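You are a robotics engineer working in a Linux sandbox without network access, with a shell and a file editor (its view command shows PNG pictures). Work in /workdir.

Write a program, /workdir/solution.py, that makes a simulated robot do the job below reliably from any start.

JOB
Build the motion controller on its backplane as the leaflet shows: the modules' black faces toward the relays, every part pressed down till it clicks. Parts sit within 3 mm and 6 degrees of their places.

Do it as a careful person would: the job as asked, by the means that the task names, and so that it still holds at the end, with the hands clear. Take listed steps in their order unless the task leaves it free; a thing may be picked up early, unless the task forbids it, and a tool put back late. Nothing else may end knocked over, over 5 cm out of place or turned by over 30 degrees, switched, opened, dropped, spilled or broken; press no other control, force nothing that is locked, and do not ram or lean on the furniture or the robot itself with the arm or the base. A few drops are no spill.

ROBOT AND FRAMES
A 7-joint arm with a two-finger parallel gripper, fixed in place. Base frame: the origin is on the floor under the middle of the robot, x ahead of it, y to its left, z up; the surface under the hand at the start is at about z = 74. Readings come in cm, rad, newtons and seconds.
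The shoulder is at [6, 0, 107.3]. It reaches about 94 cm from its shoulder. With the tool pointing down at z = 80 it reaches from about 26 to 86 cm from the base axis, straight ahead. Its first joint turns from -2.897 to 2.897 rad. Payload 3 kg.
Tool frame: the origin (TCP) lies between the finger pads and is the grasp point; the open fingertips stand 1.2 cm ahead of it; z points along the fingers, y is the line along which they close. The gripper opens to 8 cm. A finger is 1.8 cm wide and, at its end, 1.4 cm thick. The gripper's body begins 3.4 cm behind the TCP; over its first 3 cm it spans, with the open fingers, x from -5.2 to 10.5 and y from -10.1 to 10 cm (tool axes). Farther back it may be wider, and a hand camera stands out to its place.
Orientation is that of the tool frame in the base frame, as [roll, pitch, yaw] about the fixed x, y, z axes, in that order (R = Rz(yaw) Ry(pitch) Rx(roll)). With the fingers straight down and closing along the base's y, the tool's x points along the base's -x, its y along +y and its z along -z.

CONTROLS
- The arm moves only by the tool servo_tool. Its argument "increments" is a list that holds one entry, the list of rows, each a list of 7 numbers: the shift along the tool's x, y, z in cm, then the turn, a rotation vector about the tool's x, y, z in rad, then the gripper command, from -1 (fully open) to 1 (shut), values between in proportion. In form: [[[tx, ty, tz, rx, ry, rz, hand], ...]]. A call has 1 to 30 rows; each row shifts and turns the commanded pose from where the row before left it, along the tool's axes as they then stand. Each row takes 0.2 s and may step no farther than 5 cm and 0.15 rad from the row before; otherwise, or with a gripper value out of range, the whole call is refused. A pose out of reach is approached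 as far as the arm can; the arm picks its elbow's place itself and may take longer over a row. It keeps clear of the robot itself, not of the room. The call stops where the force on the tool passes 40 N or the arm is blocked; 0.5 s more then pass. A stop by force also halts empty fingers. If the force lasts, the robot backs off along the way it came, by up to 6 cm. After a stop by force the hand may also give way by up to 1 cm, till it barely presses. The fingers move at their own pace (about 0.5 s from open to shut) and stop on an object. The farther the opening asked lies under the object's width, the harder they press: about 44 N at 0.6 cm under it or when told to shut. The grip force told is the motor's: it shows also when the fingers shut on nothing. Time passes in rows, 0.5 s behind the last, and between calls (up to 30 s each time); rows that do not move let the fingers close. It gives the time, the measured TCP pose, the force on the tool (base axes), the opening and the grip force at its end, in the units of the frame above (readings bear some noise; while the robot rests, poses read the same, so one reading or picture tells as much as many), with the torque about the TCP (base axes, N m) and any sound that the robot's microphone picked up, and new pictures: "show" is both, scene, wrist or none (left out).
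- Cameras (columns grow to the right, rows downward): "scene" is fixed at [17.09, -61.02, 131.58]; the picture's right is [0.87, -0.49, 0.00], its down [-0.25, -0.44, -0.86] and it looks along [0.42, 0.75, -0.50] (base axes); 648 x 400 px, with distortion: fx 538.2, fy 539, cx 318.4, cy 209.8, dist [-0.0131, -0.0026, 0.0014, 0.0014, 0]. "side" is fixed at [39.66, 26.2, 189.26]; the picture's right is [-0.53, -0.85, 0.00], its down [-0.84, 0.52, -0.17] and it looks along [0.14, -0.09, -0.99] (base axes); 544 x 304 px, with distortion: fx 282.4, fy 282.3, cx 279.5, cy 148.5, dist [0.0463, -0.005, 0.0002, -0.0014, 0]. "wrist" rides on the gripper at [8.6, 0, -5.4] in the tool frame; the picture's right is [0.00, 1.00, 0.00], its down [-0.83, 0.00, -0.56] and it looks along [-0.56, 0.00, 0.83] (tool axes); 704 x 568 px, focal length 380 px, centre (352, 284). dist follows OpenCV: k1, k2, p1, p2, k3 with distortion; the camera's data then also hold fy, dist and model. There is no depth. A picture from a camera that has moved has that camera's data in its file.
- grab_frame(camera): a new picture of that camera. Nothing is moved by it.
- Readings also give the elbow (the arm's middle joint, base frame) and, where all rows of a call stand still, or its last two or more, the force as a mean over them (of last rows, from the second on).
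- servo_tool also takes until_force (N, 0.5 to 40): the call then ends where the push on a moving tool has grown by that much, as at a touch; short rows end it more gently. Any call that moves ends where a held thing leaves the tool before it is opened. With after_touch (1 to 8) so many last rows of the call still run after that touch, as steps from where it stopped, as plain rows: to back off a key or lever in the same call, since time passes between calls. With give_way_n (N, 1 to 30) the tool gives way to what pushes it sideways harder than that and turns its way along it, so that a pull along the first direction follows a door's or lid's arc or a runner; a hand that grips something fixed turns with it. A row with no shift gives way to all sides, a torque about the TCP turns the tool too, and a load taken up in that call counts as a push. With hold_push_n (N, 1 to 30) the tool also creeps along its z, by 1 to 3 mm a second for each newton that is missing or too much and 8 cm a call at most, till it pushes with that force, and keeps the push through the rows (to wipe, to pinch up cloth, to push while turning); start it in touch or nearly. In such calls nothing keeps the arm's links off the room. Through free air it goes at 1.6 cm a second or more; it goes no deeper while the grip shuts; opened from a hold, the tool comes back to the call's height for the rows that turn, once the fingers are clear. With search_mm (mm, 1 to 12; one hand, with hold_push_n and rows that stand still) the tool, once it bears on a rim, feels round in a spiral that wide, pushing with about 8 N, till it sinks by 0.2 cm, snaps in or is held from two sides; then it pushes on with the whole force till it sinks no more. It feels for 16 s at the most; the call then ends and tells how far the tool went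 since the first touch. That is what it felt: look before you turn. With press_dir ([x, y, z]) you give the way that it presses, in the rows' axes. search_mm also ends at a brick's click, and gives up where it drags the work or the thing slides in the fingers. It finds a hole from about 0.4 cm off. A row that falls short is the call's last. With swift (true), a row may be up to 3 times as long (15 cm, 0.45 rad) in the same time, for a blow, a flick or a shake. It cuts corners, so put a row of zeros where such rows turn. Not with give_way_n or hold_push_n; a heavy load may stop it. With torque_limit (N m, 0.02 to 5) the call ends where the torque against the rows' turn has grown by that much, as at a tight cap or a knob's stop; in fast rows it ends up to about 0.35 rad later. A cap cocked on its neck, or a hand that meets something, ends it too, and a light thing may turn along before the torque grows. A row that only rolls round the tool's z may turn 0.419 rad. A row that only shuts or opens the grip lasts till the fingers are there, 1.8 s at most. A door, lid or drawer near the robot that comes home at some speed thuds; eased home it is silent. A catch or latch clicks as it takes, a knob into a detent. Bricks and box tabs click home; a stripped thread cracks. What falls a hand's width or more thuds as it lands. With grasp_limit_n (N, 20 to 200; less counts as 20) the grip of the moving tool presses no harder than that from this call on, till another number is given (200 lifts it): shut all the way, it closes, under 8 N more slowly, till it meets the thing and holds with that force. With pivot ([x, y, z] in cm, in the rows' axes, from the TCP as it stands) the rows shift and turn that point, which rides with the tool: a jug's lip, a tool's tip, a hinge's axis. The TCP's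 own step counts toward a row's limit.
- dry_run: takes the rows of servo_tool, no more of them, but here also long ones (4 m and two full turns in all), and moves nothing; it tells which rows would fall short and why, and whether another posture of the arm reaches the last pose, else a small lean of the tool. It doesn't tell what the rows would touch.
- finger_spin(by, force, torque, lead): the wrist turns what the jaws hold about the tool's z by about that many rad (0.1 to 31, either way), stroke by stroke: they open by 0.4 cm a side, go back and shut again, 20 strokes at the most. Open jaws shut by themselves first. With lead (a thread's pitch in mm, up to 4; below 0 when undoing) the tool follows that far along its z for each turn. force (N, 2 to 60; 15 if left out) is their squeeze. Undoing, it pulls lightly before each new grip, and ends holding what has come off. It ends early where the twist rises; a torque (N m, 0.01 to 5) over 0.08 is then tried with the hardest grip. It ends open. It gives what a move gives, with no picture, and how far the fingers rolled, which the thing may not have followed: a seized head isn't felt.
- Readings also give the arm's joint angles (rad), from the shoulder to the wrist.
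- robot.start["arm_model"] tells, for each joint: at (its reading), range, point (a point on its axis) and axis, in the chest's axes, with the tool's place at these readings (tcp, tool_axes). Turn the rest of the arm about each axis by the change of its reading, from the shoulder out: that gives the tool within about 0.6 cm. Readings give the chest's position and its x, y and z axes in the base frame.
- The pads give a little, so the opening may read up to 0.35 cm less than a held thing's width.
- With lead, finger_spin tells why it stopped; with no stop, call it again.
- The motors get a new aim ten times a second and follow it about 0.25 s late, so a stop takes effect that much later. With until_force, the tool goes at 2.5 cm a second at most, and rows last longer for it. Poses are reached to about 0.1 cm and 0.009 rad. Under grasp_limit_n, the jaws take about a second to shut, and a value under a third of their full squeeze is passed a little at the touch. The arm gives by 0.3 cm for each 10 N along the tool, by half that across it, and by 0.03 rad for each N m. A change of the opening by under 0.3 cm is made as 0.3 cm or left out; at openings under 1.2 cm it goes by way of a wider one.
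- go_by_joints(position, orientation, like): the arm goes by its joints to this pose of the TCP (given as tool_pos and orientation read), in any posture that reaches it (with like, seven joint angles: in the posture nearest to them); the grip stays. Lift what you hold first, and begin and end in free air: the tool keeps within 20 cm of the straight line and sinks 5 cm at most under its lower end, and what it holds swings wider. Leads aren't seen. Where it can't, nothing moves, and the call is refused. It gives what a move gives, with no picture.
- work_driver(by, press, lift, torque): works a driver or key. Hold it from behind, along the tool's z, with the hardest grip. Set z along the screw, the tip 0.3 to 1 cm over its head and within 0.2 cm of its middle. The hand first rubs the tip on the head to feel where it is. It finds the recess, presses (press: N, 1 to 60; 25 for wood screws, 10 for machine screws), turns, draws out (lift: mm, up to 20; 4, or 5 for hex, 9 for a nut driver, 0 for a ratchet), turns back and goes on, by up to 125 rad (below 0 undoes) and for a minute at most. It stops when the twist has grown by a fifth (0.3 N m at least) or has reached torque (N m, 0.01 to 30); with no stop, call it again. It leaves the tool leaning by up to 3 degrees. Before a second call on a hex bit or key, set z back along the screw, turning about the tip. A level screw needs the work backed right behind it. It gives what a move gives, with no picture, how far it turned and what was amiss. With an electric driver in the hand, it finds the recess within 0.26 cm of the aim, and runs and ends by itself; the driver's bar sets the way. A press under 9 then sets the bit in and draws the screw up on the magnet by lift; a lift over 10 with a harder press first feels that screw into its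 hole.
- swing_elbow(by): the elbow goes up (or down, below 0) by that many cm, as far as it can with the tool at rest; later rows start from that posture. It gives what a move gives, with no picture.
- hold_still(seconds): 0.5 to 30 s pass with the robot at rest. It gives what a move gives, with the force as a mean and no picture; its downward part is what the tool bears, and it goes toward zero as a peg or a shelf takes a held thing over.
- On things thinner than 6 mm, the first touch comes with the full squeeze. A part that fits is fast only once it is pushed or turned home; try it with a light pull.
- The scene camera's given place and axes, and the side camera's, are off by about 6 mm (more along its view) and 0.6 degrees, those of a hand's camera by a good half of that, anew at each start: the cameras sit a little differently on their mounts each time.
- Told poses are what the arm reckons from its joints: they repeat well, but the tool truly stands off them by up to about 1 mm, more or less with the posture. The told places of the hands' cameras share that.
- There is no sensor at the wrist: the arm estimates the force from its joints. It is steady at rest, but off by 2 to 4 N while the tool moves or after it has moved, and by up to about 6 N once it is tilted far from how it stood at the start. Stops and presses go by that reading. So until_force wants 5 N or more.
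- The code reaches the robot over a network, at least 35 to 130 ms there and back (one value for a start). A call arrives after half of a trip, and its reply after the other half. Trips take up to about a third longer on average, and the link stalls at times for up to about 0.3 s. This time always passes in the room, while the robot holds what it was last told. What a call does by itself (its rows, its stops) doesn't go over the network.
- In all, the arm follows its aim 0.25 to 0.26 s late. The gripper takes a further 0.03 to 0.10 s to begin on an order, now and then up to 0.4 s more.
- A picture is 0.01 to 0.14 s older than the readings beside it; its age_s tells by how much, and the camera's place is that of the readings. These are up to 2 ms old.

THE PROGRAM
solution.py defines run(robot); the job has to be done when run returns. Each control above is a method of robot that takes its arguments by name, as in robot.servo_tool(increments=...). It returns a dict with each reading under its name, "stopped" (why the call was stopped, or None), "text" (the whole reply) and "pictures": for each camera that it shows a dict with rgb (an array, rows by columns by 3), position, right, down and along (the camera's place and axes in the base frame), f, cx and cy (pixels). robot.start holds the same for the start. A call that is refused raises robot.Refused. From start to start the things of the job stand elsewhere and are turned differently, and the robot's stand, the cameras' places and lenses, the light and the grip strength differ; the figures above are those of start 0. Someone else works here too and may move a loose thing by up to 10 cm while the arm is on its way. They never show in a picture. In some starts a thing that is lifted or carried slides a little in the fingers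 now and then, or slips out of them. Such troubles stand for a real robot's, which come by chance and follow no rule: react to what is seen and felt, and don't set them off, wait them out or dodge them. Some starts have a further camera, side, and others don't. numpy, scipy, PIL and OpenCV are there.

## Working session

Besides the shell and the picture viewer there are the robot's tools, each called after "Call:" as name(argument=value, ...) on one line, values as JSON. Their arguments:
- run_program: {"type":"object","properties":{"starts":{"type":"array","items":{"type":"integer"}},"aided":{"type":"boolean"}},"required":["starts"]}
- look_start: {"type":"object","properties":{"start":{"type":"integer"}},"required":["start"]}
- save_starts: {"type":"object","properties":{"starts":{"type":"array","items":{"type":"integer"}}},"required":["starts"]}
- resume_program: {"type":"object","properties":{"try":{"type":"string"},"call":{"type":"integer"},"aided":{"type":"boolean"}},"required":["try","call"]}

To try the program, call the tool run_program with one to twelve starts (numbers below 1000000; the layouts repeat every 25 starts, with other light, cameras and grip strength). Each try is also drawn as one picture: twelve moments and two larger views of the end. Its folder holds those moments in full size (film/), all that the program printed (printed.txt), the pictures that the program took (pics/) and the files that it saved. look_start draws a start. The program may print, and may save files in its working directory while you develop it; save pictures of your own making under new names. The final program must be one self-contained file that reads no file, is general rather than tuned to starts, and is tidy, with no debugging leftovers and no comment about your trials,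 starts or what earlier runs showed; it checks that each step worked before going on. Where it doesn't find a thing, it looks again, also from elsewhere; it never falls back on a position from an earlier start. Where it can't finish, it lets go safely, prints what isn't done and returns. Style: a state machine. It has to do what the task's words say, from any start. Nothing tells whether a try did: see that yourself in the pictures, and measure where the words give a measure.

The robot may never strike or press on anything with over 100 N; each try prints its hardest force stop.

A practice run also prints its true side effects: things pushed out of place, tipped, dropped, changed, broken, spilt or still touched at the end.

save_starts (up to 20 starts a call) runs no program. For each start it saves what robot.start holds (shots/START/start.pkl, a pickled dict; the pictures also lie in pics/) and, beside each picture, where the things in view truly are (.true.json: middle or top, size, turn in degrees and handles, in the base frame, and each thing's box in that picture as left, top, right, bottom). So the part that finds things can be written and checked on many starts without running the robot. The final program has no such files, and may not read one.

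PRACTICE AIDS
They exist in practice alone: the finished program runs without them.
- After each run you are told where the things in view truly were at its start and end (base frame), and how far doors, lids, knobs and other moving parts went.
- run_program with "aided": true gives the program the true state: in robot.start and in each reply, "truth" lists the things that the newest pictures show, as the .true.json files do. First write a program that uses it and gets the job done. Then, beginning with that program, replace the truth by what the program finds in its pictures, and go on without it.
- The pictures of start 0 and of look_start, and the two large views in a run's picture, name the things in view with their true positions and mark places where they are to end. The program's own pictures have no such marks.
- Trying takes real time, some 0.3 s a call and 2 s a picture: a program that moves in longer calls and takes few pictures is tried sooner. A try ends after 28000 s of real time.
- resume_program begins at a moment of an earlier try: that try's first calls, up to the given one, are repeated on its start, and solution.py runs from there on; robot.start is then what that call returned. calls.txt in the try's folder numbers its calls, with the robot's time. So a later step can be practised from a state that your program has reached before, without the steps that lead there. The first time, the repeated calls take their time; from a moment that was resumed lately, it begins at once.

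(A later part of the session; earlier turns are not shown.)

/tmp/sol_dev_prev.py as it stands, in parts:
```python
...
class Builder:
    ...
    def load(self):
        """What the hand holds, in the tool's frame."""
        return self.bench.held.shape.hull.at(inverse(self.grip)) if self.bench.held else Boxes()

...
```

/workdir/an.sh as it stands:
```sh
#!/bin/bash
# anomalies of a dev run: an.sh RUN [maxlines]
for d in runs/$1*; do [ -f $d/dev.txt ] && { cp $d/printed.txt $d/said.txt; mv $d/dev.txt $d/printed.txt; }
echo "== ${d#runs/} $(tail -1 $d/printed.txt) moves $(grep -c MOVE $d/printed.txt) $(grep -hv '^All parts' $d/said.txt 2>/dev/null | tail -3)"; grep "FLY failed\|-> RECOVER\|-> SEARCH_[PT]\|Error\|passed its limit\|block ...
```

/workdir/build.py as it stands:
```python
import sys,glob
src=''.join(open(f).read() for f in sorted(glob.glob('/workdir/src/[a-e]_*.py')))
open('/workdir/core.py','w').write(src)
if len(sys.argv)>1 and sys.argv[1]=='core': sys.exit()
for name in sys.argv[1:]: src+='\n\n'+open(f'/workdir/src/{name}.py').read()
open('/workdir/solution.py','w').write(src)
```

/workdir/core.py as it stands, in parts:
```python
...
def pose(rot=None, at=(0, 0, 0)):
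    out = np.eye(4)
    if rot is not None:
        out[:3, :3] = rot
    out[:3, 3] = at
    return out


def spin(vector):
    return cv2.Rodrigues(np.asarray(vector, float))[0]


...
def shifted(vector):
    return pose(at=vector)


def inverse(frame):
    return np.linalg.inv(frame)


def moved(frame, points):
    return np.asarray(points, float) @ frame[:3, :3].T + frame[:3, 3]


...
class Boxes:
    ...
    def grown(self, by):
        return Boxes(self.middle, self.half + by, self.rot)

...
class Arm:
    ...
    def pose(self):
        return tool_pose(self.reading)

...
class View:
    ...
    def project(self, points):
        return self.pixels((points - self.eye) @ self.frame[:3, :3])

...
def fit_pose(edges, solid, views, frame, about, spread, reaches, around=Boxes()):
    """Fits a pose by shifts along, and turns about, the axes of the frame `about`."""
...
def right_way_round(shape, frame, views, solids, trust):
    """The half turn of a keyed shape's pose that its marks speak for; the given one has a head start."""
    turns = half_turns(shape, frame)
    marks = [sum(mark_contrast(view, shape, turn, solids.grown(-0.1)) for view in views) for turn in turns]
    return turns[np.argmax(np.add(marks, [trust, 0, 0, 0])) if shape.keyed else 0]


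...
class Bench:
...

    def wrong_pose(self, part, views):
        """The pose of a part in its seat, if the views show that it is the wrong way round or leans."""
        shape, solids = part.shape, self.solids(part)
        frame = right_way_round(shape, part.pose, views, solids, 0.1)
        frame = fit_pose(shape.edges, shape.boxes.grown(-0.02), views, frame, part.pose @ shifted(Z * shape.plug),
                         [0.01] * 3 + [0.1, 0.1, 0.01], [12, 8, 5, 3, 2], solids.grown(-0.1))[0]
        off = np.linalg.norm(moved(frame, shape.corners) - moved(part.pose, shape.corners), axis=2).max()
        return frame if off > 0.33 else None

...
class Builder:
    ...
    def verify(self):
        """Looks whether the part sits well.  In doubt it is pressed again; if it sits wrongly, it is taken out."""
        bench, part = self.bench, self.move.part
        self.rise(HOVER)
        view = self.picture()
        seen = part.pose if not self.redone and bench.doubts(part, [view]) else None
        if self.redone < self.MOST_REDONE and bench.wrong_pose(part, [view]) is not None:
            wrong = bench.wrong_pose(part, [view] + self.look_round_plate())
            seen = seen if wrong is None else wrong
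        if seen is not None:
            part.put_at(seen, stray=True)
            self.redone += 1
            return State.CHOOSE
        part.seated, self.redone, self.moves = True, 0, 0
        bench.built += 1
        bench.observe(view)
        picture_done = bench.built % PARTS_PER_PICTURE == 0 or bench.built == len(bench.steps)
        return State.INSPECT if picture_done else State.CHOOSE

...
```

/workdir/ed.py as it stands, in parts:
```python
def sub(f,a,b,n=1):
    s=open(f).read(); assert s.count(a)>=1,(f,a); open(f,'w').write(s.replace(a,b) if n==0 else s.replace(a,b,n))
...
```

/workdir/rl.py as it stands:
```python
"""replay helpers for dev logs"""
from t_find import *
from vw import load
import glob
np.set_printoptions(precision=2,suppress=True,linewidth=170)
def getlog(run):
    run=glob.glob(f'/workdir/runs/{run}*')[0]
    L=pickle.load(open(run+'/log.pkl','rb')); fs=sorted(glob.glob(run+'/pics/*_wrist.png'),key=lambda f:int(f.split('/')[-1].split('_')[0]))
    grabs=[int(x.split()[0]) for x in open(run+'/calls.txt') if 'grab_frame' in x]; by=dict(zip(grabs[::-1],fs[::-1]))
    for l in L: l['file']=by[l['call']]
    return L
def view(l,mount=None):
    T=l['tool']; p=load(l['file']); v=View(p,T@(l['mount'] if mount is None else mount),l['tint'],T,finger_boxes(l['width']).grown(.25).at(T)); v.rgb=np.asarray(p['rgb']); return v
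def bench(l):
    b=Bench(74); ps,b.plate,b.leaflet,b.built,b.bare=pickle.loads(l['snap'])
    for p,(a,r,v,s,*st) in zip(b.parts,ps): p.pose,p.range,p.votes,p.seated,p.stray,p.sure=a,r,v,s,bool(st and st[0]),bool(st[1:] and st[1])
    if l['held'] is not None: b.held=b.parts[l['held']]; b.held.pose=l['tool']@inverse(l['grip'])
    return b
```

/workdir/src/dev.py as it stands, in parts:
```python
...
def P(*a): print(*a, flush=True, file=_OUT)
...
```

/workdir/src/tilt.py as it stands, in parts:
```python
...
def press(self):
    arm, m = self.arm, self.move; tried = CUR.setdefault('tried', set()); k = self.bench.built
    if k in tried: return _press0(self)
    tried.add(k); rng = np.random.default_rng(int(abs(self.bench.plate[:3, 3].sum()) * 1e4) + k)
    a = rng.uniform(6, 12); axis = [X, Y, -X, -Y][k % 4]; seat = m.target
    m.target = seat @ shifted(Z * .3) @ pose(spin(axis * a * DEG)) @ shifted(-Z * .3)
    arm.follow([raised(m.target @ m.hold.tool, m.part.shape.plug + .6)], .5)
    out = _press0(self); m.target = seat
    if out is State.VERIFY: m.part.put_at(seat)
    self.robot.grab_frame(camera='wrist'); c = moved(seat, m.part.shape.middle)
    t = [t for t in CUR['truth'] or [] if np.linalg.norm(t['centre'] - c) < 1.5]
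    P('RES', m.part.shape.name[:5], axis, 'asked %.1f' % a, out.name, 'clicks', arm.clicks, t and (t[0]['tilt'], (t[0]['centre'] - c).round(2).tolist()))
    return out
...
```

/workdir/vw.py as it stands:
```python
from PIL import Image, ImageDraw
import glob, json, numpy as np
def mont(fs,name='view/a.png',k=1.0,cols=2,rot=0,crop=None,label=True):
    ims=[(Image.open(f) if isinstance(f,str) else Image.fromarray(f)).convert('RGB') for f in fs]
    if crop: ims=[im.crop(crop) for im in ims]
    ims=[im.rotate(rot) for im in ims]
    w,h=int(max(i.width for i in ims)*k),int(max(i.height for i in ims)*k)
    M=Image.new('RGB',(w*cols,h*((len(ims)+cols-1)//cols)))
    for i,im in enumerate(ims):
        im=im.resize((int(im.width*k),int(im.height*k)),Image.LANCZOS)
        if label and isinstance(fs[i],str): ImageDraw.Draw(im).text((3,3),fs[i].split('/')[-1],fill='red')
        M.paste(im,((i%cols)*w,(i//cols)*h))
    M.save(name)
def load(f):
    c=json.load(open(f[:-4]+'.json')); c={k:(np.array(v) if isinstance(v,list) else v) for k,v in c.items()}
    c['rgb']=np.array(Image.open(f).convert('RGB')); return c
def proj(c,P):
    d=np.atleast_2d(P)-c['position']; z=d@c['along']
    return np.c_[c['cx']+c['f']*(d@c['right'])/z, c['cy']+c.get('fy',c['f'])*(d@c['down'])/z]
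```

```bash
cd /workdir && cat > t_lean4.py <<'E'
from rl import *
import collections, sys
from multiprocessing import Pool
cv2.setNumThreads(1)
def offs(b,part,views):
    shape,solids=part.shape,b.solids(part)
    f0=right_way_round(shape,part.pose,views,solids,.1); foot=part.pose@shifted(Z*shape.plug); out=[]
    for lean in .1*np.array([0*X,X,-X,Y,-Y]):
        f,s=fit_pose(shape.edges,shape.boxes.grown(-.02),views,foot@pose(spin(lean))@inverse(foot)@f0,foot,[.01]*3+[.1,.1,.01],[12,8,5,3,2],solids.grown(-.1))
        out.append((np.linalg.norm(moved(f,shape.corners)-moved(part.pose,shape.corners),axis=2).max(),s))
    return np.array(out)
def run(d):
    L=getlog(d.split('/')[-1]); out=[]; seen=set()
    for i,l in enumerate(L):
        if l['state']!='VERIFY' or (i and L[i-1]['state']=='VERIFY'): continue
        c=bench(l); p=c.parts[l['focus']]; t=[t for t in l['truth'] or [] if np.linalg.norm(t['centre']-p.middle)<1.2]
        multi=[m for m in L[i+1:] if m['state'] in('INSPECT','VERIFY') and m['focus']==l['focus']][:4]
        out.append((d[5:],i,p.shape.name.split()[-1] if 'mem' not in p.shape.name else 'mem',t[0]['tilt'] if t else -1,offs(c,p,[view(l)]),offs(c,p,[view(m) for m in [l]+multi]) if len(multi)==4 else None))
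    return out
if __name__=='__main__':
    with Pool(2) as P: R=sum(P.map(run,sorted(sum((glob.glob('runs/%s*'%r) for r in ('027','031','032','033')),[]))),[])
    pickle.dump(R,open('/tmp/lean4.pkl','wb'))
E
export OMP_NUM_THREADS=1 OPENBLAS_NUM_THREADS=1; time ./py t_lean4.py; cat > /tmp/q.py <<'E'
import pickle,collections,numpy as np
np.set_printoptions(precision=2,suppress=True,linewidth=170)
R=pickle.load(open('/tmp/lean4.pkl','rb'))
best=lambda o,bias=0:o[np.argmax(o[:,1]+bias*(np.arange(5)==0)),0]
for r in R:
    if r[3]>=4: print(r[:4],'first %.2f/%.2f'%tuple(r[4][0]),'best %.2f/%.2f'%(best(r[4]),r[4][:,1].max()), r[5] is not None and 'multi %.2f'%best(r[5]))
G=collections.defaultdict(list)
for r in R:
    if r[3]<=2: G[r[2]].append((r[4][0,0],best(r[4]),best(r[4],.1),best(r[5],.1) if r[5] is not None else 0,-r[4][0,1]))
for k,v in G.items():
    v=np.array(v); print(k,len(v),*[np.sort(v[:,i])[-4:] for i in range(5)],(v[:,1:3]>.33).sum(0))
E
./py /tmp/q.py
```

```text
('027_start142', 128, 'relay', 4) first 0.30/0.70 best 0.30/0.72 multi 0.28
('032_start160', 23, 'relay', 5) first 0.43/0.63 best 0.44/0.69 False
('032_start160', 27, 'relay', 6) first 0.47/0.76 best 0.47/0.76 False
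('032_start163', 16, 'relay', 5) first 0.37/0.72 best 0.43/0.80 False
('032_start163', 22, 'relay', 6) first 0.43/0.90 best 0.43/0.90 False
('032_start163', 39, 'carrier', 5) first 0.45/0.67 best 0.46/0.68 False
('032_start169', 20, 'relay', 5) first 0.37/0.90 best 0.37/0.90 False
('032_start169', 30, 'relay', 6) first 0.44/0.78 best 0.55/0.78 False
('032_start169', 35, 'relay', 7) first 0.45/0.90 best 0.45/0.90 False
('032_start170', 46, 'relay', 5) first 0.28/0.76 best 0.28/0.79 False
('033_start163', 16, 'relay', 5) first 0.23/0.92 best 0.30/0.93 False
('033_start163', 22, 'relay', 4) first 0.25/0.86 best 0.25/0.86 False
('033_start166', 46, 'relay', 7) first 0.15/0.45 best 0.14/0.49 False
('033_start166', 56, 'relay', 4) first 0.27/0.52 best 0.23/0.60 False
('033_start169', 20, 'relay', 5) first 0.29/0.92 best 0.29/0.92 False
('033_start169', 30, 'relay', 6) first 0.43/0.82 best 0.43/0.82 multi 0.40
('033_start170', 39, 'relay', 7) first 0.29/0.44 best 0.52/0.70 False
('033_start170', 49, 'carrier', 4) first 0.20/0.73 best 0.20/0.73 False
module 145 [0.14 0.21 0.23 8.63] [0.14 0.21 0.23 8.63] [0.14 0.21 0.23 8.63] [0.05 0.05 0.05 0.06] [-0.72 -0.71 -0.65 -0.57] [1 1]
block 120 [0.12 0.14 0.17 0.39] [0.12 0.13 0.47 0.49] [0.12 0.12 0.14 0.49] [0.06 0.06 0.07 0.07] [-0.61 -0.59 -0.58 -0.56] [2 1]
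mem 24 [0.12 0.12 0.15 0.18] [0.12 0.12 0.15 0.18] [0.12 0.12 0.15 0.18] [0. 0. 0. 0.] [-0.83 -0.82 -0.74 -0.69] [0 0]
relay 84 [0.2  0.22 0.23 0.24] [0.22 0.23 0.23 0.24] [0.2  0.22 0.23 0.24] [0.11 0.12 0.13 0.15] [-0.67 -0.67 -0.65 -0.6 ] [0 0]
carrier 64 [0.14 0.15 0.19 0.2 ] [0.14 0.16 0.2  0.27] [0.14 0.14 0.19 0.2 ] [0.09 0.1  0.11 0.18] [-0.65 -0.61 -0.61 -0.53] [0 0]
real	1m2.635s
user	1m44.694s
sys	0m6.694s
```

```bash
cd /workdir && cat > /tmp/q.py <<'E'
from rl import *
ims=[]
for run,i in (('033_start166',46),('033_start170',39),('033_start166',56)):
    L=getlog(run); l=L[i]; c=bench(l); p=c.parts[l['focus']]; v=view(l)
    im=v.rgb.copy(); px=v.project(moved(p.pose,p.shape.edges.points)); m=px.mean(0).astype(int)
    big=cv2.resize(im,None,fx=4,fy=4,interpolation=cv2.INTER_CUBIC)
    for q in px: cv2.circle(big,(int(q[0]*4+2),int(q[1]*4+2)),1,(0,255,255),-1)
    ims.append(big[m[1]*4-300:m[1]*4+300,m[0]*4-250:m[0]*4+250])
cv2.imwrite('view/a.png',np.hstack(ims)[...,::-1])
E
export OMP_NUM_THREADS=1 OPENBLAS_NUM_THREADS=1; ./py /tmp/q.py
```

```text
(no output)
```

View /workdir/view/a.png

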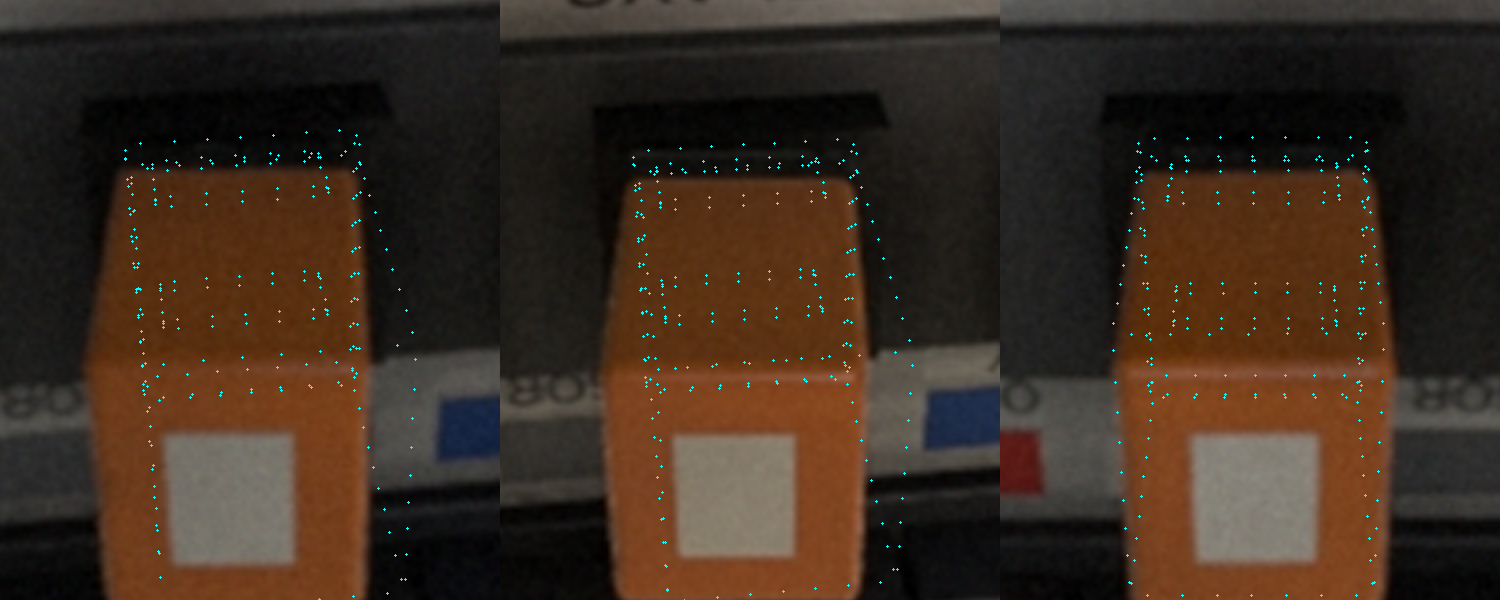

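```bash
cd /workdir && sed -i 's/for lean in .1\*np.array(\[0\*X,X,-X,Y,-Y\]):/for lean in .1*np.array([0*X,X,-X,Y,-Y,X+Y,X-Y,-X+Y,-X-Y]):/; s/\[12,8,5,3,2\]/[6,4,3,2]/' t_lean4.py && export OMP_NUM_THREADS=1 OPENBLAS_NUM_THREADS=1; ./py t_lean4.py; cat > /tmp/q.py <<'E'
import pickle,collections,numpy as np
np.set_printoptions(precision=2,suppress=True,linewidth=170)
R=pickle.load(open('/tmp/lean4.pkl','rb'))
best=lambda o,bias=0:o[np.argmax(o[:,1]+bias*(np.arange(len(o))==0)),0]
for r in R:
    if r[3]>=4: print(r[:4],'first %.2f/%.2f'%tuple(r[4][0]),'best5 %.2f/%.2f'%(best(r[4][:5]),r[4][:5,1].max()),'best9 %.2f/%.2f'%(best(r[4]),r[4][:,1].max()), r[5] is not None and 'multi %.2f'%best(r[5]))
G=collections.defaultdict(list)
for r in R:
    if r[3]<=2: G[r[2]].append((r[4][0,0],best(r[4][:5]),best(r[4]),best(r[5][:5]) if r[5] is not None else 0,-r[4][0,1]))
for k,v in G.items():
    v=np.array(v); print(k,len(v),*[np.sort(v[:,i])[-4:] for i in range(5)],(v[:,1:3]>.33).sum(0))
E
./py /tmp/q.py
```

```text
('027_start142', 128, 'relay', 4) first 0.12/0.57 best5 0.54/0.78 best9 0.52/0.80 multi 0.28
('032_start160', 23, 'relay', 5) first 0.13/0.63 best5 0.13/0.67 best9 0.51/0.69 False
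('032_start160', 27, 'relay', 6) first 0.19/0.36 best5 0.47/0.76 best9 0.50/0.79 False
('032_start163', 16, 'relay', 5) first 0.32/0.66 best5 0.37/0.72 best9 0.44/0.79 False
('032_start163', 22, 'relay', 6) first 0.10/0.36 best5 0.41/0.90 best9 0.41/0.90 False
('032_start163', 39, 'carrier', 5) first 0.27/0.53 best5 0.46/0.68 best9 0.46/0.73 False
('032_start169', 20, 'relay', 5) first 0.24/0.81 best5 0.37/0.87 best9 0.37/0.87 False
('032_start169', 30, 'relay', 6) first 0.16/0.47 best5 0.45/0.80 best9 0.51/0.93 False
('032_start169', 35, 'relay', 7) first 0.08/0.60 best5 0.45/0.91 best9 0.49/0.91 False
('032_start170', 46, 'relay', 5) first 0.19/0.84 best5 0.18/0.85 best9 0.18/0.85 False
('033_start163', 16, 'relay', 5) first 0.24/0.93 best5 0.30/0.95 best9 0.30/0.95 False
('033_start163', 22, 'relay', 4) first 0.22/0.84 best5 0.26/0.87 best9 0.26/0.87 False
('033_start166', 46, 'relay', 7) first 0.15/0.46 best5 0.39/0.50 best9 0.66/0.69 False
('033_start166', 56, 'relay', 4) first 0.09/0.58 best5 0.38/0.78 best9 0.38/0.78 False
('033_start169', 20, 'relay', 5) first 0.23/0.89 best5 0.36/0.92 best9 0.36/0.92 False
('033_start169', 30, 'relay', 6) first 0.20/0.53 best5 0.44/0.78 best9 0.46/0.92 multi 0.40
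('033_start170', 39, 'relay', 7) first 0.17/0.41 best5 0.52/0.70 best9 0.79/0.80 False
('033_start170', 49, 'carrier', 4) first 0.20/0.69 best5 0.24/0.72 best9 0.24/0.72 False
module 145 [0.12 0.12 0.14 8.63] [0.12 0.12 0.14 8.63] [0.12 0.12 0.14 8.63] [0.05 0.05 0.06 0.06] [-0.74 -0.71 -0.71 -0.57] [1 1]
block 120 [0.11 0.12 0.12 0.12] [0.12 0.12 0.12 0.18] [0.12 0.12 0.12 0.18] [0.06 0.06 0.07 0.07] [-0.59 -0.59 -0.58 -0.56] [0 0]
mem 24 [0.11 0.11 0.12 0.12] [0.11 0.12 0.13 0.13] [0.11 0.11 0.13 0.13] [0. 0. 0. 0.] [-0.83 -0.83 -0.78 -0.65] [0 0]
relay 84 [0.16 0.16 0.2  0.22] [0.24 0.24 0.25 0.26] [0.24 0.24 0.25 0.26] [0.12 0.12 0.13 0.16] [-0.68 -0.68 -0.66 -0.63] [0 0]
carrier 64 [0.14 0.15 0.18 0.22] [0.18 0.2  0.21 0.23] [0.18 0.2  0.21 0.23] [0.11 0.12 0.12 0.19] [-0.65 -0.6  -0.59 -0.55] [0 0]
```

```bash
cd /workdir && cat ed.py && cat > /tmp/e.py <<'E'
from ed import *
sub(D,'''        shape, solids = part.shape, self.solids(part)
        frame = right_way_round(shape, part.pose, views, solids, 0.1)
        frame = fit_pose(shape.edges, shape.boxes.grown(-0.02), views, frame, part.pose @ shifted(Z * shape.plug),
                         [0.01] * 3 + [0.1, 0.1, 0.01], [12, 8, 5, 3, 2], solids.grown(-0.1))[0]
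''','''        shape, solids, foot = part.shape, self.solids(part), part.pose @ shifted(Z * part.shape.plug)
        upright = inverse(foot) @ right_way_round(shape, part.pose, views, solids, 0.1)
        fits = [fit_pose(shape.edges, shape.boxes.grown(-0.02), views, foot @ pose(spin(a * X + b * Y)) @ upright,
                         foot, [0.01] * 3 + [0.1, 0.1, 0.01], [6, 4, 3, 2], solids.grown(-0.1))
                for a, b in itertools.product((0, 0.1, -0.1), repeat=2)]
        frame = max(fits, key=lambda fit: fit[1])[0]
''')
E
./py /tmp/e.py && python3 build.py dev tilt && cat > /tmp/q.py <<'E'
from rl import *
import time
for run,i in (('033_start166',46),('033_start170',39),('033_start169',36),('033_start160',25)):
    L=getlog(run); l=L[i]; c=bench(l); p=c.parts[l['focus']]; v=view(l); t=time.time()
    print(run,[t['tilt'] for t in l['truth'] if np.linalg.norm(t['centre']-p.middle)<1.2],c.wrong_pose(p,[v]) is not None,time.time()-t)
E
export OMP_NUM_THREADS=1 OPENBLAS_NUM_THREADS=1; ./py /tmp/q.py
```

```text
def sub(f,a,b,n=1):
    s=open(f).read(); assert s.count(a)>=1,(f,a); open(f,'w').write(s.replace(a,b) if n==0 else s.replace(a,b,n))
def cut(f,a,b,new):
    """replace from marker a up to (not incl.) marker b"""
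    s=open(f).read(); i=s.index(a); j=s.index(b,i+1) if b else len(s); open(f,'w').write(s[:i]+new+s[j:])
A,B,C,D,E,V=['/workdir/src/'+n+'.py' for n in ('a_model','b_arm','c_vision','d_plan','e_machine','dev')]
033_start166 [7] True 0.07483696937561035
033_start170 [7] True 0.07425880432128906
033_start169 [0] False 0.07532668113708496
033_start160 [0] False 0.07167601585388184
```

```bash
cd /workdir && sed -i 's/a = rng.uniform(6, 12); axis = \[X, Y, -X, -Y\]\[k % 4\]/a = rng.uniform(6.5, 9); axis = [X, Y, -X, -Y, Y, -Y][rng.integers(6)]/' src/tilt.py && grep -n uniform src/tilt.py && python3 build.py dev tilt
```

```text
9:    a = rng.uniform(6.5, 9); axis = [X, Y, -X, -Y, Y, -Y][rng.integers(6)]; seat = m.target
```

Call:
run_program(starts=[166,170,172,173,174,175], aided=true)

```text
start 166: the program ran to its end; ended at 1064 s after 511 calls; force stops 0; side effects: none; picture: runs/034_start166/film.png
truly, at the start (base frame, cm): supply module middle [73.4, 10.9, 75.9], turned -82.0 degrees; processor module middle [56.4, 7.0, 76.2], turned 38.0 degrees; input module middle [46.6, 19.6, 75.2], turned 102.0 degrees; output module middle [46.9, -19.9, 75.2], turned 66.0 degrees; safety module middle [56.2, -46.0, 75.2], turned -97.0 degrees; axis module middle [76.5, -35.3, 75.5], turned -59.0 degrees; terminal block middle [77.8, 1.1, 74.7], turned 16.0 degrees; memory block middle [41.8, -11.0, 74.7], turned -37.0 degrees; terminal block middle [76.1, -8.9, 74.7], turned 141.0 degrees; terminal block middle [58.8, -1.3, 74.7], turned 20.0 degrees; terminal block middle [65.2, -59.8, 74.7], turned 120.0 degrees; terminal block middle [69.9, -43.5, 74.7], turned -75.0 degrees; plug-in relay middle [53.5, -36.6, 75.1], turned 81.0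 degrees; plug-in relay middle [74.4, -16.4, 75.1], turned 168.0 degrees; plug-in relay middle [60.5, 17.0, 75.1], turned 40.0 degrees; fuse carrier middle [74.5, -21.9, 74.7], turned 49.0 degrees
truly, at the end (base frame, cm): supply module middle [73.4, 11.0, 75.9], turned -102.0 degrees; processor module middle [56.4, 7.0, 76.2], turned 38.0 degrees; input module middle [46.6, 19.6, 75.2], turned 102.0 degrees; output module middle [46.9, -19.9, 75.2], turned 66.0 degrees; safety module middle [56.2, -46.0, 75.2], turned -97.0 degrees; axis module middle [76.5, -35.3, 75.5], turned -59.0 degrees; terminal block middle [78.9, 0.3, 74.7], turned 36.0 degrees; memory block middle [41.8, -11.0, 74.7], turned -37.0 degrees; terminal block middle [64.5, 24.0, 74.7], turned -91.0 degrees; terminal block middle [58.8, -1.3, 74.7], turned 20.0 degrees; terminal block middle [65.2, -59.8, 74.7], turned 120.0 degrees; terminal block middle [69.9, -43.5, 74.7], turned -75.0 degrees; plug-in relay middle [55.7, -17.2, 77.0], turned -91.0 degrees; plug-in relay middle [55.7, -12.6, 77.1], turned -90.0 degrees; plug-in relay middle [55.7, -8.0, 77.0], turned -90.0 degrees; fuse carrier middle [55.7, -27.8, 76.4], turned -90.0 degrees

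start 170: the program ran to its end; ended at 744 s after 361 calls; force stops 0; side effects: none; picture: runs/034_start170/film.png
truly, at the start (base frame, cm): supply module middle [74.2, 20.4, 75.9], turned 91.0 degrees; processor module middle [57.4, 49.7, 76.2], turned -143.0 degrees; input module middle [43.7, 41.1, 75.2], turned 126.0 degrees; output module middle [66.6, -22.0, 75.2], turned -45.0 degrees; safety module middle [54.5, -18.0, 75.2], turned -128.0 degrees; axis module middle [63.1, -8.1, 75.5], turned 110.0 degrees; terminal block middle [65.8, 37.0, 74.7], turned -128.0 degrees; memory block middle [54.4, 36.9, 74.7], turned 101.0 degrees; terminal block middle [44.4, 22.4, 74.7], turned 68.0 degrees; terminal block middle [75.1, -15.5, 74.7], turned 18.0 degrees; terminal block middle [76.4, 11.6, 74.7], turned -122.0 degrees; terminal block middle [48.0, -0.3, 74.7], turned 20.0 degrees; plug-in relay middle [44.2, 58.6, 75.1], turned 70.0 degrees; plug-in relay middle [38.7, 17.6, 75.1], turned 109.0 degrees; plug-in relay middle [72.7, 39.6, 75.1], turned -13.0 degrees; fuse carrier middle [41.0, -9.7, 74.7], turned -71.0 degrees
truly, at the end (base frame, cm): supply module middle [74.2, 20.4, 75.9], turned 91.0 degrees; processor module middle [57.4, 49.7, 76.2], turned -143.0 degrees; input module middle [43.7, 41.1, 75.2], turned 126.0 degrees; output module middle [66.6, -22.0, 75.2], turned -45.0 degrees; safety module middle [54.5, -18.0, 75.2], turned -128.0 degrees; axis module middle [63.1, -8.1, 75.5], turned 110.0 degrees; terminal block middle [65.8, 37.0, 74.7], turned -128.0 degrees; memory block middle [54.4, 36.9, 74.7], turned 101.0 degrees; terminal block middle [44.4, 22.4, 74.7], turned 68.0 degrees; terminal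 block middle [75.1, -15.5, 74.7], turned 18.0 degrees; terminal block middle [76.4, 11.6, 74.7], turned -122.0 degrees; terminal block middle [48.0, -0.3, 74.7], turned 20.0 degrees; plug-in relay middle [55.7, 22.4, 77.0], turned -90.0 degrees; plug-in relay middle [55.5, 17.8, 77.1], turned 90.0 degrees; plug-in relay middle [55.7, 27.2, 77.1], turned -90.0 degrees; fuse carrier middle [55.7, 11.8, 76.4], turned -90.0 degrees

start 172: the program ran to its end; ended at 778 s after 348 calls; force stops 1, the hardest at 40 N; side effects: none; picture: runs/034_start172/film.png
truly, at the start (base frame, cm): supply module middle [17.9, 53.3, 75.9], turned -15.0 degrees; processor module middle [33.8, 79.6, 76.2], turned 80.0 degrees; input module middle [26.3, 71.1, 75.2], turned -64.0 degrees; output module middle [74.3, 41.3, 75.2], turned -75.0 degrees; safety module middle [29.3, 38.9, 75.2], turned 58.0 degrees; axis module middle [61.9, 37.9, 75.5], turned -123.0 degrees; terminal block middle [39.8, 74.5, 74.7], turned -49.0 degrees; memory block middle [54.7, 63.5, 74.7], turned -120.0 degrees; terminal block middle [13.2, 83.9, 74.7], turned -136.0 degrees; terminal block middle [61.2, 58.3, 74.7], turned 82.0 degrees; terminal block middle [31.6, 49.2, 74.7], turned -155.0 degrees; terminal block middle [64.7, 24.0, 74.7], turned 163.0 degrees; plug-in relay middle [13.9, 71.1, 75.1], turned 115.0 degrees; plug-in relay middle [47.6, 68.8, 75.1], turned -130.0 degrees; plug-in relay middle [22.7, 64.4, 75.1], turned -65.0 degrees; fuse carrier middle [43.8, 29.4, 74.7], turned 145.0 degrees
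truly, at the end (base frame, cm): supply module middle [17.9, 53.3, 75.9], turned -15.0 degrees; processor module middle [33.8, 79.6, 76.2], turned 80.0 degrees; input module middle [26.3, 71.1, 75.2], turned -64.0 degrees; output module middle [74.3, 41.3, 75.2], turned -75.0 degrees; safety module middle [29.3, 38.9, 75.2], turned 58.0 degrees; axis module middle [61.9, 37.9, 75.5], turned -123.0 degrees; terminal block middle [39.8, 74.5, 74.7], turned -49.0 degrees; memory block middle [54.7, 63.5, 74.7], turned -120.0 degrees; terminal block middle [13.2, 83.9, 74.7], turned -136.0 degrees; terminal block middle [72.4, 26.0, 74.7], turned -59.0 degrees; terminal block middle [31.6, 49.2, 74.7], turned -155.0 degrees; terminal block middle [64.7, 24.0, 74.7], turned 163.0 degrees; plug-in relay middle [37.7, 55.3, 77.0], turned -44.0 degrees; plug-in relay middle [41.0, 51.9, 77.0], turned -45.0 degrees; plug-in relay middle [34.5, 58.6, 77.0], turned -44.0 degrees; fuse carrier middle [45.1, 47.8, 76.4], turned -45.0 degrees

start 173: the program ran to its end; ended at 895 s after 421 calls; force stops 0; side effects: none; picture: runs/034_start173/film.png
truly, at the start (base frame, cm): supply module middle [39.7, 12.4, 75.9], turned 169.0 degrees; processor module middle [65.6, 11.2, 76.2], turned 115.0 degrees; input module middle [62.6, -6.0, 75.2], turned 171.0 degrees; output module middle [50.2, -63.0, 75.2], turned -164.0 degrees; safety module middle [67.2, -52.8, 75.2], turned 34.0 degrees; axis module middle [49.3, -49.1, 75.5], turned 49.0 degrees; terminal block middle [71.0, 3.6, 74.7], turned -94.0 degrees; memory block middle [42.1, -30.8, 74.7], turned 56.0 degrees; terminal block middle [50.2, 2.2, 74.7], turned -67.0 degrees; terminal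 block middle [68.1, -14.1, 74.7], turned -4.0 degrees; terminal block middle [28.9, -40.4, 74.7], turned -45.0 degrees; terminal block middle [41.7, -44.9, 74.7], turned 111.0 degrees; plug-in relay middle [48.8, 12.4, 75.1], turned 159.0 degrees; plug-in relay middle [70.1, -25.2, 75.1], turned -174.0 degrees; plug-in relay middle [39.4, -4.1, 75.1], turned 43.0 degrees; fuse carrier middle [41.3, -37.3, 74.7], turned 70.0 degrees
truly, at the end (base frame, cm): supply module middle [39.7, 12.4, 75.9], turned 169.0 degrees; processor module middle [65.6, 11.2, 76.2], turned 115.0 degrees; input module middle [62.6, -6.0, 75.2], turned 171.0 degrees; output module middle [50.2, -63.0, 75.2], turned -164.0 degrees; safety module middle [67.2, -52.8, 75.2], turned 34.0 degrees; axis module middle [49.3, -49.1, 75.5], turned 49.0 degrees; terminal block middle [71.0, 3.6, 74.7], turned -94.0 degrees; memory block middle [42.1, -30.8, 74.7], turned 56.0 degrees; terminal block middle [50.2, 2.2, 74.7], turned -67.0 degrees; terminal block middle [68.1, -14.1, 74.7], turned -4.0 degrees; terminal block middle [28.9, -40.4, 74.7], turned -45.0 degrees; terminal block middle [41.7, -44.9, 74.7], turned 111.0 degrees; plug-in relay middle [50.7, -27.2, 77.0], turned -90.0 degrees; plug-in relay middle [50.7, -22.6, 77.0], turned -90.0 degrees; plug-in relay middle [50.7, -18.0, 77.0], turned -90.0 degrees; fuse carrier middle [50.7, -33.2, 76.3], turned -90.0 degrees

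start 174: the program ran to its end; ended at 786 s after 376 calls; force stops 1, the hardest at 40 N; side effects: none; picture: runs/034_start174/film.png
truly, at the start (base frame, cm): supply module middle [75.9, 24.6, 75.9], turned 87.0 degrees; processor module middle [61.2, 27.8, 76.2], turned 178.0 degrees; input module middle [58.2, 48.0, 75.2], turned -99.0 degrees; output module middle [39.4, -2.5, 75.2], turned -118.0 degrees; safety module middle [75.7, 10.8, 75.2], turned 37.0 degrees; axis module middle [60.9, -17.3, 75.5], turned -149.0 degrees; terminal block middle [77.4, 40.5, 74.7], turned -29.0 degrees; memory block middle [47.0, 18.8, 74.7], turned 75.0 degrees; terminal block middle [59.3, 35.7, 74.7], turned -178.0 degrees; terminal block middle [60.2, -30.5, 74.7], turned -47.0 degrees; terminal block middle [32.9, -13.2, 74.7], turned -157.0 degrees; terminal block middle [40.5, 5.3, 74.7], turned -95.0 degrees; plug-in relay middle [40.5, 19.6, 75.1], turned 157.0 degrees; plug-in relay middle [46.1, 11.9, 75.1], turned 179.0 degrees; plug-in relay middle [68.9, 36.1, 75.1], turned -21.0 degrees; fuse carrier middle [78.6, -25.9, 74.7], turned -179.0 degrees
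truly, at the end (base frame, cm): supply module middle [75.9, 24.6, 75.9], turned 87.0 degrees; processor module middle [61.2, 27.8, 76.2], turned 178.0 degrees; input module middle [58.2, 48.0, 75.2], turned -99.0 degrees; output module middle [39.4, -2.5, 75.2], turned -118.0 degrees; safety module middle [75.7, 10.8, 75.2], turned 37.0 degrees; axis module middle [60.9, -17.3, 75.5], turned -149.0 degrees; terminal block middle [77.4, 40.5, 74.7], turned -29.0 degrees; memory block middle [47.0, 18.8, 74.7], turned 75.0 degrees; terminal block middle [59.3, 35.7, 74.7], turned -178.0 degrees; terminal block middle [60.2, -30.5, 74.7], turned -47.0 degrees; terminal block middle [32.9, -13.2, 74.7], turned -157.0 degrees; terminal block middle [40.5, 5.3, 74.7], turned -95.0 degrees; plug-in relay middle [55.5, 12.4, 77.1], turned -90.0 degrees; plug-in relay middle [55.7, 17.0, 77.0], turned -90.0 degrees; plug-in relay middle [55.7, 7.8, 76.9], turned -90.0 degrees; fuse carrier middle [55.7, 1.8, 76.4], turned 91.0 degrees

start 175: the program ran to its end; ended at 845 s after 400 calls; force stops 0; side effects: none; picture: runs/034_start175/film.png
truly, at the start (base frame, cm): supply module middle [75.8, 12.0, 75.9], turned -67.0 degrees; processor module middle [74.7, 27.9, 76.2], turned 178.0 degrees; input module middle [56.0, 63.3, 75.2], turned 141.0 degrees; output module middle [58.7, -12.4, 75.2], turned -130.0 degrees; safety module middle [77.3, -10.7, 75.2], turned -124.0 degrees; axis module middle [49.0, -5.8, 75.5], turned -107.0 degrees; terminal block middle [61.1, 51.3, 74.7], turned -95.0 degrees; memory block middle [82.5, 43.3, 74.7], turned -25.0 degrees; terminal block middle [58.1, 35.9, 74.7], turned -172.0 degrees;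 terminal block middle [72.5, -23.9, 74.7], turned -102.0 degrees; terminal block middle [47.8, -16.3, 74.7], turned 62.0 degrees; terminal block middle [46.2, 6.9, 74.7], turned -174.0 degrees; plug-in relay middle [46.7, 34.9, 75.1], turned 42.0 degrees; plug-in relay middle [38.7, 18.9, 75.1], turned -19.0 degrees; plug-in relay middle [66.1, 36.8, 75.1], turned 50.0 degrees; fuse carrier middle [44.9, 28.1, 74.7], turned 139.0 degrees
truly, at the end (base frame, cm): supply module middle [75.8, 12.0, 75.9], turned -67.0 degrees; processor module middle [74.7, 27.9, 76.2], turned 178.0 degrees; input module middle [56.0, 63.3, 75.2], turned 141.0 degrees; output module middle [58.7, -12.4, 75.2], turned -130.0 degrees; safety module middle [77.3, -10.7, 75.2], turned -124.0 degrees; axis module middle [49.0, -5.8, 75.5], turned -107.0 degrees; terminal block middle [61.1, 51.3, 74.7], turned -95.0 degrees; memory block middle [82.5, 43.3, 74.7], turned -25.0 degrees; terminal block middle [58.1, 35.9, 74.7], turned -172.0 degrees; terminal block middle [72.5, -23.9, 74.7], turned -102.0 degrees; terminal block middle [47.8, -16.3, 74.7], turned 62.0 degrees; terminal block middle [46.2, 6.9, 74.7], turned -174.0 degrees; plug-in relay middle [55.7, 27.0, 77.0], turned -90.0 degrees; plug-in relay middle [55.7, 22.4, 77.0], turned -90.0 degrees; plug-in relay middle [55.7, 17.8, 77.0], turned -90.0 degrees; fuse carrier middle [55.7, 11.8, 76.3], turned 90.0 degrees
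```

```bash
cd /workdir && ./an.sh 034 0; for s in 166 170 172 173 174 175; do echo == $s; grep -E "^RES |passed its limit|VERIFY -> CHOOSE \(.*\)$|STRAY" runs/034_start$s/printed.txt | grep -v "VERIFY -> " | cut -c1-200; done; cat > /tmp/q.py <<'E'
from rl import *
import sys
for d in sorted(glob.glob('runs/%s*'%sys.argv[1])):
    L=getlog(d.split('/')[-1]); b=bench(L[-1]); out=[]
    for k,p in enumerate(b.parts):
        ts=[t for l in L for t in l['truth'] or [] if p.pose is not None and np.linalg.norm(t['centre']-p.middle)<.8 and l['state'] in('VERIFY','INSPECT')]
        if k>=int(sys.argv[2]): out.append((ts[-1]['tilt'],round(float(np.linalg.norm(ts[-1]['centre']-p.middle)),2)) if ts else None)
    print(d[5:],out)
E
cp /tmp/q.py t_end.py; export OMP_NUM_THREADS=1 OPENBLAS_NUM_THREADS=1; ./py t_end.py 034 12
```

```text
== 034_start166 RESULT built 17  sim 1064 real 517 MB 206 moves 28 
== 034_start170 RESULT built 17  sim 744 real 385 MB 200 moves 20 
== 034_start172 RESULT built 17  sim 778 real 391 MB 197 moves 19 
== 034_start173 RESULT built 17  sim 895 real 445 MB 213 moves 23 
== 034_start174 RESULT built 17  sim 785 real 390 MB 200 moves 21 
== 034_start175 RESULT built 17  sim 845 real 431 MB 195 moves 22 
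== 166
RES relay [0. 1. 0.] asked 7.3 VERIFY clicks 1 (6, [0.01, -0.14, 0.09])
  MOVE relay STRAY [55.7  -8.19 77.02] [0. 0. 1.] tilt -10 roll 0 skew 0 open 4.4 merit 1.26 -> [64.51 13.93 74.06]
RES relay [0. 1. 0.] asked 8.9 VERIFY clicks 1 (5, [0.02, -0.14, 0.09])
RES relay [-0. -1. -0.] asked 8.7 VERIFY clicks 1 (6, [0.03, 0.26, 0.09])
  MOVE relay STRAY [ 55.7  -17.08  77.01] [0. 0. 1.] tilt -10 roll -0 skew 0 open 4.4 merit 1.26 -> [ 48.45 -38.05  74.06]
RES fuse  [0. 1. 0.] asked 7.5 RECOVER clicks 0 []
RES fuse  [0. 1. 0.] asked 6.8 RECOVER clicks 0 (8, [-0.06, -0.14, 0.59])
== 170
RES relay [-0. -1. -0.] asked 7.4 VERIFY clicks 1 (5, [0.01, 0.24, 0.16])
RES relay [0. 1. 0.] asked 7.9 VERIFY clicks 1 (7, [0.01, -0.16, 0.16])
  MOVE relay STRAY [55.72 22.18 76.95] [0. 0. 1.] tilt 10 roll 1 skew 0 open 4.4 merit 1.26 -> [46.51 50.97 73.99]
RES relay [1. 0. 0.] asked 7.6 VERIFY clicks 1 (6, [-0.19, 0.04, 0.16])
RES fuse  [-0. -1. -0.] asked 7.7 RECOVER clicks 0 (7, [0.02, 0.14, 0.66])
RES fuse  [-0. -1. -0.] asked 7.2 RECOVER clicks 0 []
== 172
RES relay [-1. -0. -0.] asked 8.6 VERIFY clicks 1 (3, [0.08, 0.17, 0.01])
RES relay [1. 0. 0.] asked 8.2 RECOVER clicks 0 (12, [-0.27, -0.27, 0.41])
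  MOVE relay STRAY [47.56 68.72 75.1 ] [1. 0. 0.] tilt 0 roll -1 skew 0 open 3.8 merit 1.12 -> [15.82 63.24 75.14]
    c212 {'until_force': 28} [41.28, 51.56, 79.07] F [0.1, 0.5, 0.8] w 2.11   stopped in row 10: the force on the tool passed its limit at 40 N (the readings are from after the stop); the 
RES relay [0. 1. 0.] asked 7.4 VERIFY clicks 1 (10, [0.18, -0.12, 0.11])
  MOVE relay STRAY [41.1  51.75 76.98] [0. 0. 1.] tilt 0 roll 0 skew 0 open 4.4 merit 1.30 -> [19.43 63.24 74.04]
RES fuse  [-0. -1. -0.] asked 7.0 VERIFY clicks 1 (4, [-0.07, 0.12, 0.01])
RES fuse  [-1. -0. -0.] asked 8.6 RECOVER clicks 0 []
== 173
RES relay [0. 1. 0.] asked 8.3 RECOVER clicks 0 (15, [0.02, 0.39, 0.34])
RES relay [0. 1. 0.] asked 8.0 VERIFY clicks 1 (5, [0.01, -0.21, 0.14])
  MOVE relay STRAY [ 50.66 -22.74  76.98] [0. 0. 1.] tilt 10 roll 1 skew 0 open 4.4 merit 1.25 -> [ 33.51 -46.    74.01]
RES relay [0. 1. 0.] asked 7.1 VERIFY clicks 1 (5, [0.01, -0.21, 0.04])
  MOVE relay STRAY [ 50.69 -27.32  76.97] [0. 0. 1.] tilt 10 roll 1 skew 0 open 4.4 merit 1.26 -> [ 39.51 -54.    74.01]
RES fuse  [1. 0. 0.] asked 8.2 RECOVER clicks 0 (11, [-0.2, -0.01, 0.64])
RES fuse  [0. 1. 0.] asked 8.6 RECOVER clicks 0 []
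== 174
    c78 {'until_force': 28} [55.71, 17.55, 78.33] F [-1.5, 0.0, 1.4] w 2.16   stopped in row 9: the force on the tool passed its limit at 40 N (the readings are from after the stop); the c
RES relay [0. 1. 0.] asked 8.7 VERIFY clicks 1 (6, [0.01, 0.12, 0.15])
  MOVE relay STRAY [55.69 17.23 76.95] [0. 0. 1.] tilt 5 roll -6 skew 0 open 4.6 merit 1.22 -> [50.45 35.07 74.  ]
RES relay [1. 0. 0.] asked 8.0 VERIFY clicks 1 (5, [-0.2, -0.08, 0.15])
RES relay [-0. -1. -0.] asked 8.5 VERIFY clicks 1 (5, [-0.01, 0.12, 0.15])
  MOVE relay STRAY [55.71  8.02 76.96] [0. 0. 1.] tilt 10 roll -1 skew 0 open 4.4 merit 1.26 -> [50.46 31.07 74.  ]
RES fuse  [-0. -1. -0.] asked 7.9 RECOVER clicks 0 (7, [-0.13, 0.02, 0.55])
RES fuse  [-1. -0. -0.] asked 7.2 RECOVER clicks 0 []
== 175
RES relay [0. 1. 0.] asked 8.4 RECOVER clicks 0 (9, [0.02, -0.26, 0.15])
RES relay [-0. -1. -0.] asked 7.5 VERIFY clicks 1 (6, [0.02, -0.16, 0.15])
  MOVE relay STRAY [55.67 22.19 76.96] [0. 0. 1.] tilt 10 roll -0 skew 0 open 4.4 merit 1.26 -> [52.5  42.96 74.  ]
RES relay [0. 1. 0.] asked 7.8 RECOVER clicks 0 (8, [0.02, -0.16, 0.15])
RES fuse  [0. 1. 0.] asked 8.1 RECOVER clicks 0 (10, [0.03, -0.16, 0.65])
RES fuse  [-0. -1. -0.] asked 7.3 RECOVER clicks 0 []
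034_start166 [(1, 0.11), (0, 0.06), (0, 0.06), None, (0, 0.07)]
034_start170 [(5, 0.29), (0, 0.07), (6, 0.25), None, (0, 0.07)]
034_start172 [(3, 0.19), (3, 0.08), (1, 0.13), (4, 0.14), None]
034_start173 [(0, 0.04), (0, 0.04), (0, 0.04), (0, 0.06), None]
034_start174 [(0, 0.1), (0, 0.09), (5, 0.27), (0, 0.1), None]
034_start175 [(0, 0.07), (0, 0.07), (0, 0.07), (0, 0.07), None]
```

```bash
cd /workdir && sed -i "s/for r in ('027','031','032','033')/for r in sys.argv[1:]/" t_lean4.py && export OMP_NUM_THREADS=1 OPENBLAS_NUM_THREADS=1 && ./py t_lean4.py 034 && cat > /tmp/q.py <<'E'
import pickle,collections,numpy as np
R=pickle.load(open('/tmp/lean4.pkl','rb'))
best=lambda o:o[np.argmax(o[:,1]),0]
for r in R:
    if r[3]>=3 or best(r[4])>.25: print(r[:4],'best9 %.2f/%.2f'%(best(r[4]),r[4][:,1].max()), r[5] is not None and 'multi %.2f'%best(r[5]))
E
./py /tmp/q.py
```

```text
('034_start166', 35, 'relay', 6) best9 0.44/0.70 multi 0.37
('034_start166', 58, 'relay', 5) best9 0.39/0.76 multi 0.31
('034_start166', 66, 'relay', 6) best9 0.45/0.66 multi 0.47
('034_start170', 33, 'relay', 5) best9 0.35/0.85 multi 0.32
('034_start170', 42, 'relay', 7) best9 0.54/0.66 multi 0.47
('034_start170', 52, 'relay', 6) best9 0.21/0.87 False
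('034_start172', 25, 'relay', 3) best9 0.35/0.78 multi 0.28
('034_start172', 40, 'relay', 10) best9 0.75/0.76 multi 0.63
('034_start172', 46, 'relay', 3) best9 0.23/0.80 False
('034_start172', 55, 'carrier', 4) best9 0.27/0.95 False
('034_start173', 42, 'relay', 5) best9 0.40/0.93 multi 0.40
('034_start173', 52, 'relay', 5) best9 0.37/0.83 multi 0.36
('034_start174', 23, 'relay', 6) best9 0.44/0.85 multi 0.39
('034_start174', 33, 'relay', 5) best9 0.30/0.93 False
('034_start174', 37, 'relay', 5) best9 0.36/0.89 multi 0.36
('034_start175', 23, 'relay', 6) best9 0.51/0.87 multi 0.44
```

```bash
cd /workdir && cat > /tmp/e.py <<'E'
from ed import *
sub(D,'''    def wrong_pose(self, part, views):
        """The pose of a part in its seat, if the views show that it is the wrong way round or leans."""''','''    def wrong_pose(self, part, views, play=0.3):
        """The pose of a part in its seat, if it is the wrong way round or leans by more than the play."""''')
sub(D,"return frame if off > 0.33 else None","return frame if off > play else None")
sub(E,"bench.wrong_pose(part, [view]) is not None","bench.wrong_pose(part, [view], play=0.18) is not None")
E
./py /tmp/e.py && export OMP_NUM_THREADS=1 OPENBLAS_NUM_THREADS=1 && ./py t_lean4.py 021 027 031 && cat > /tmp/q.py <<'E'
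import pickle,collections,numpy as np
np.set_printoptions(precision=2,suppress=True,linewidth=170)
R=pickle.load(open('/tmp/lean4.pkl','rb'))
best=lambda o:o[np.argmax(o[:,1]),0]
G=collections.defaultdict(list)
for r in R: G[r[2]].append((best(r[4]),best(r[5]) if r[5] is not None else 0,r[3]))
for k,v in G.items():
    v=np.array(v); print(k,len(v),'second looks',(v[:,0]>.18).sum(),'multi',(v[:,1]>0).sum(),v[np.argsort(v[:,1])[-4:]].round(2).tolist())
E
./py /tmp/q.py
```

```text
module 217 second looks 1 multi 72 [[0.05, 0.05, 0.0], [0.07, 0.06, 0.0], [0.06, 0.06, 0.0], [0.07, 0.06, 0.0]]
block 180 second looks 2 multi 72 [[0.08, 0.07, 0.0], [0.04, 0.07, 0.0], [0.06, 0.07, 0.0], [0.09, 0.1, 0.0]]
mem 36 second looks 0 multi 0 [[0.03, 0.0, 0.0], [0.11, 0.0, 0.0], [0.07, 0.0, 0.0], [0.1, 0.0, 0.0]]
relay 108 second looks 20 multi 36 [[0.2, 0.18, 2.0], [0.4, 0.27, 3.0], [0.52, 0.28, 4.0], [0.43, 0.33, 4.0]]
carrier 72 second looks 9 multi 36 [[0.15, 0.15, -1.0], [0.09, 0.18, 3.0], [0.2, 0.18, -1.0], [0.18, 0.19, -1.0]]
```

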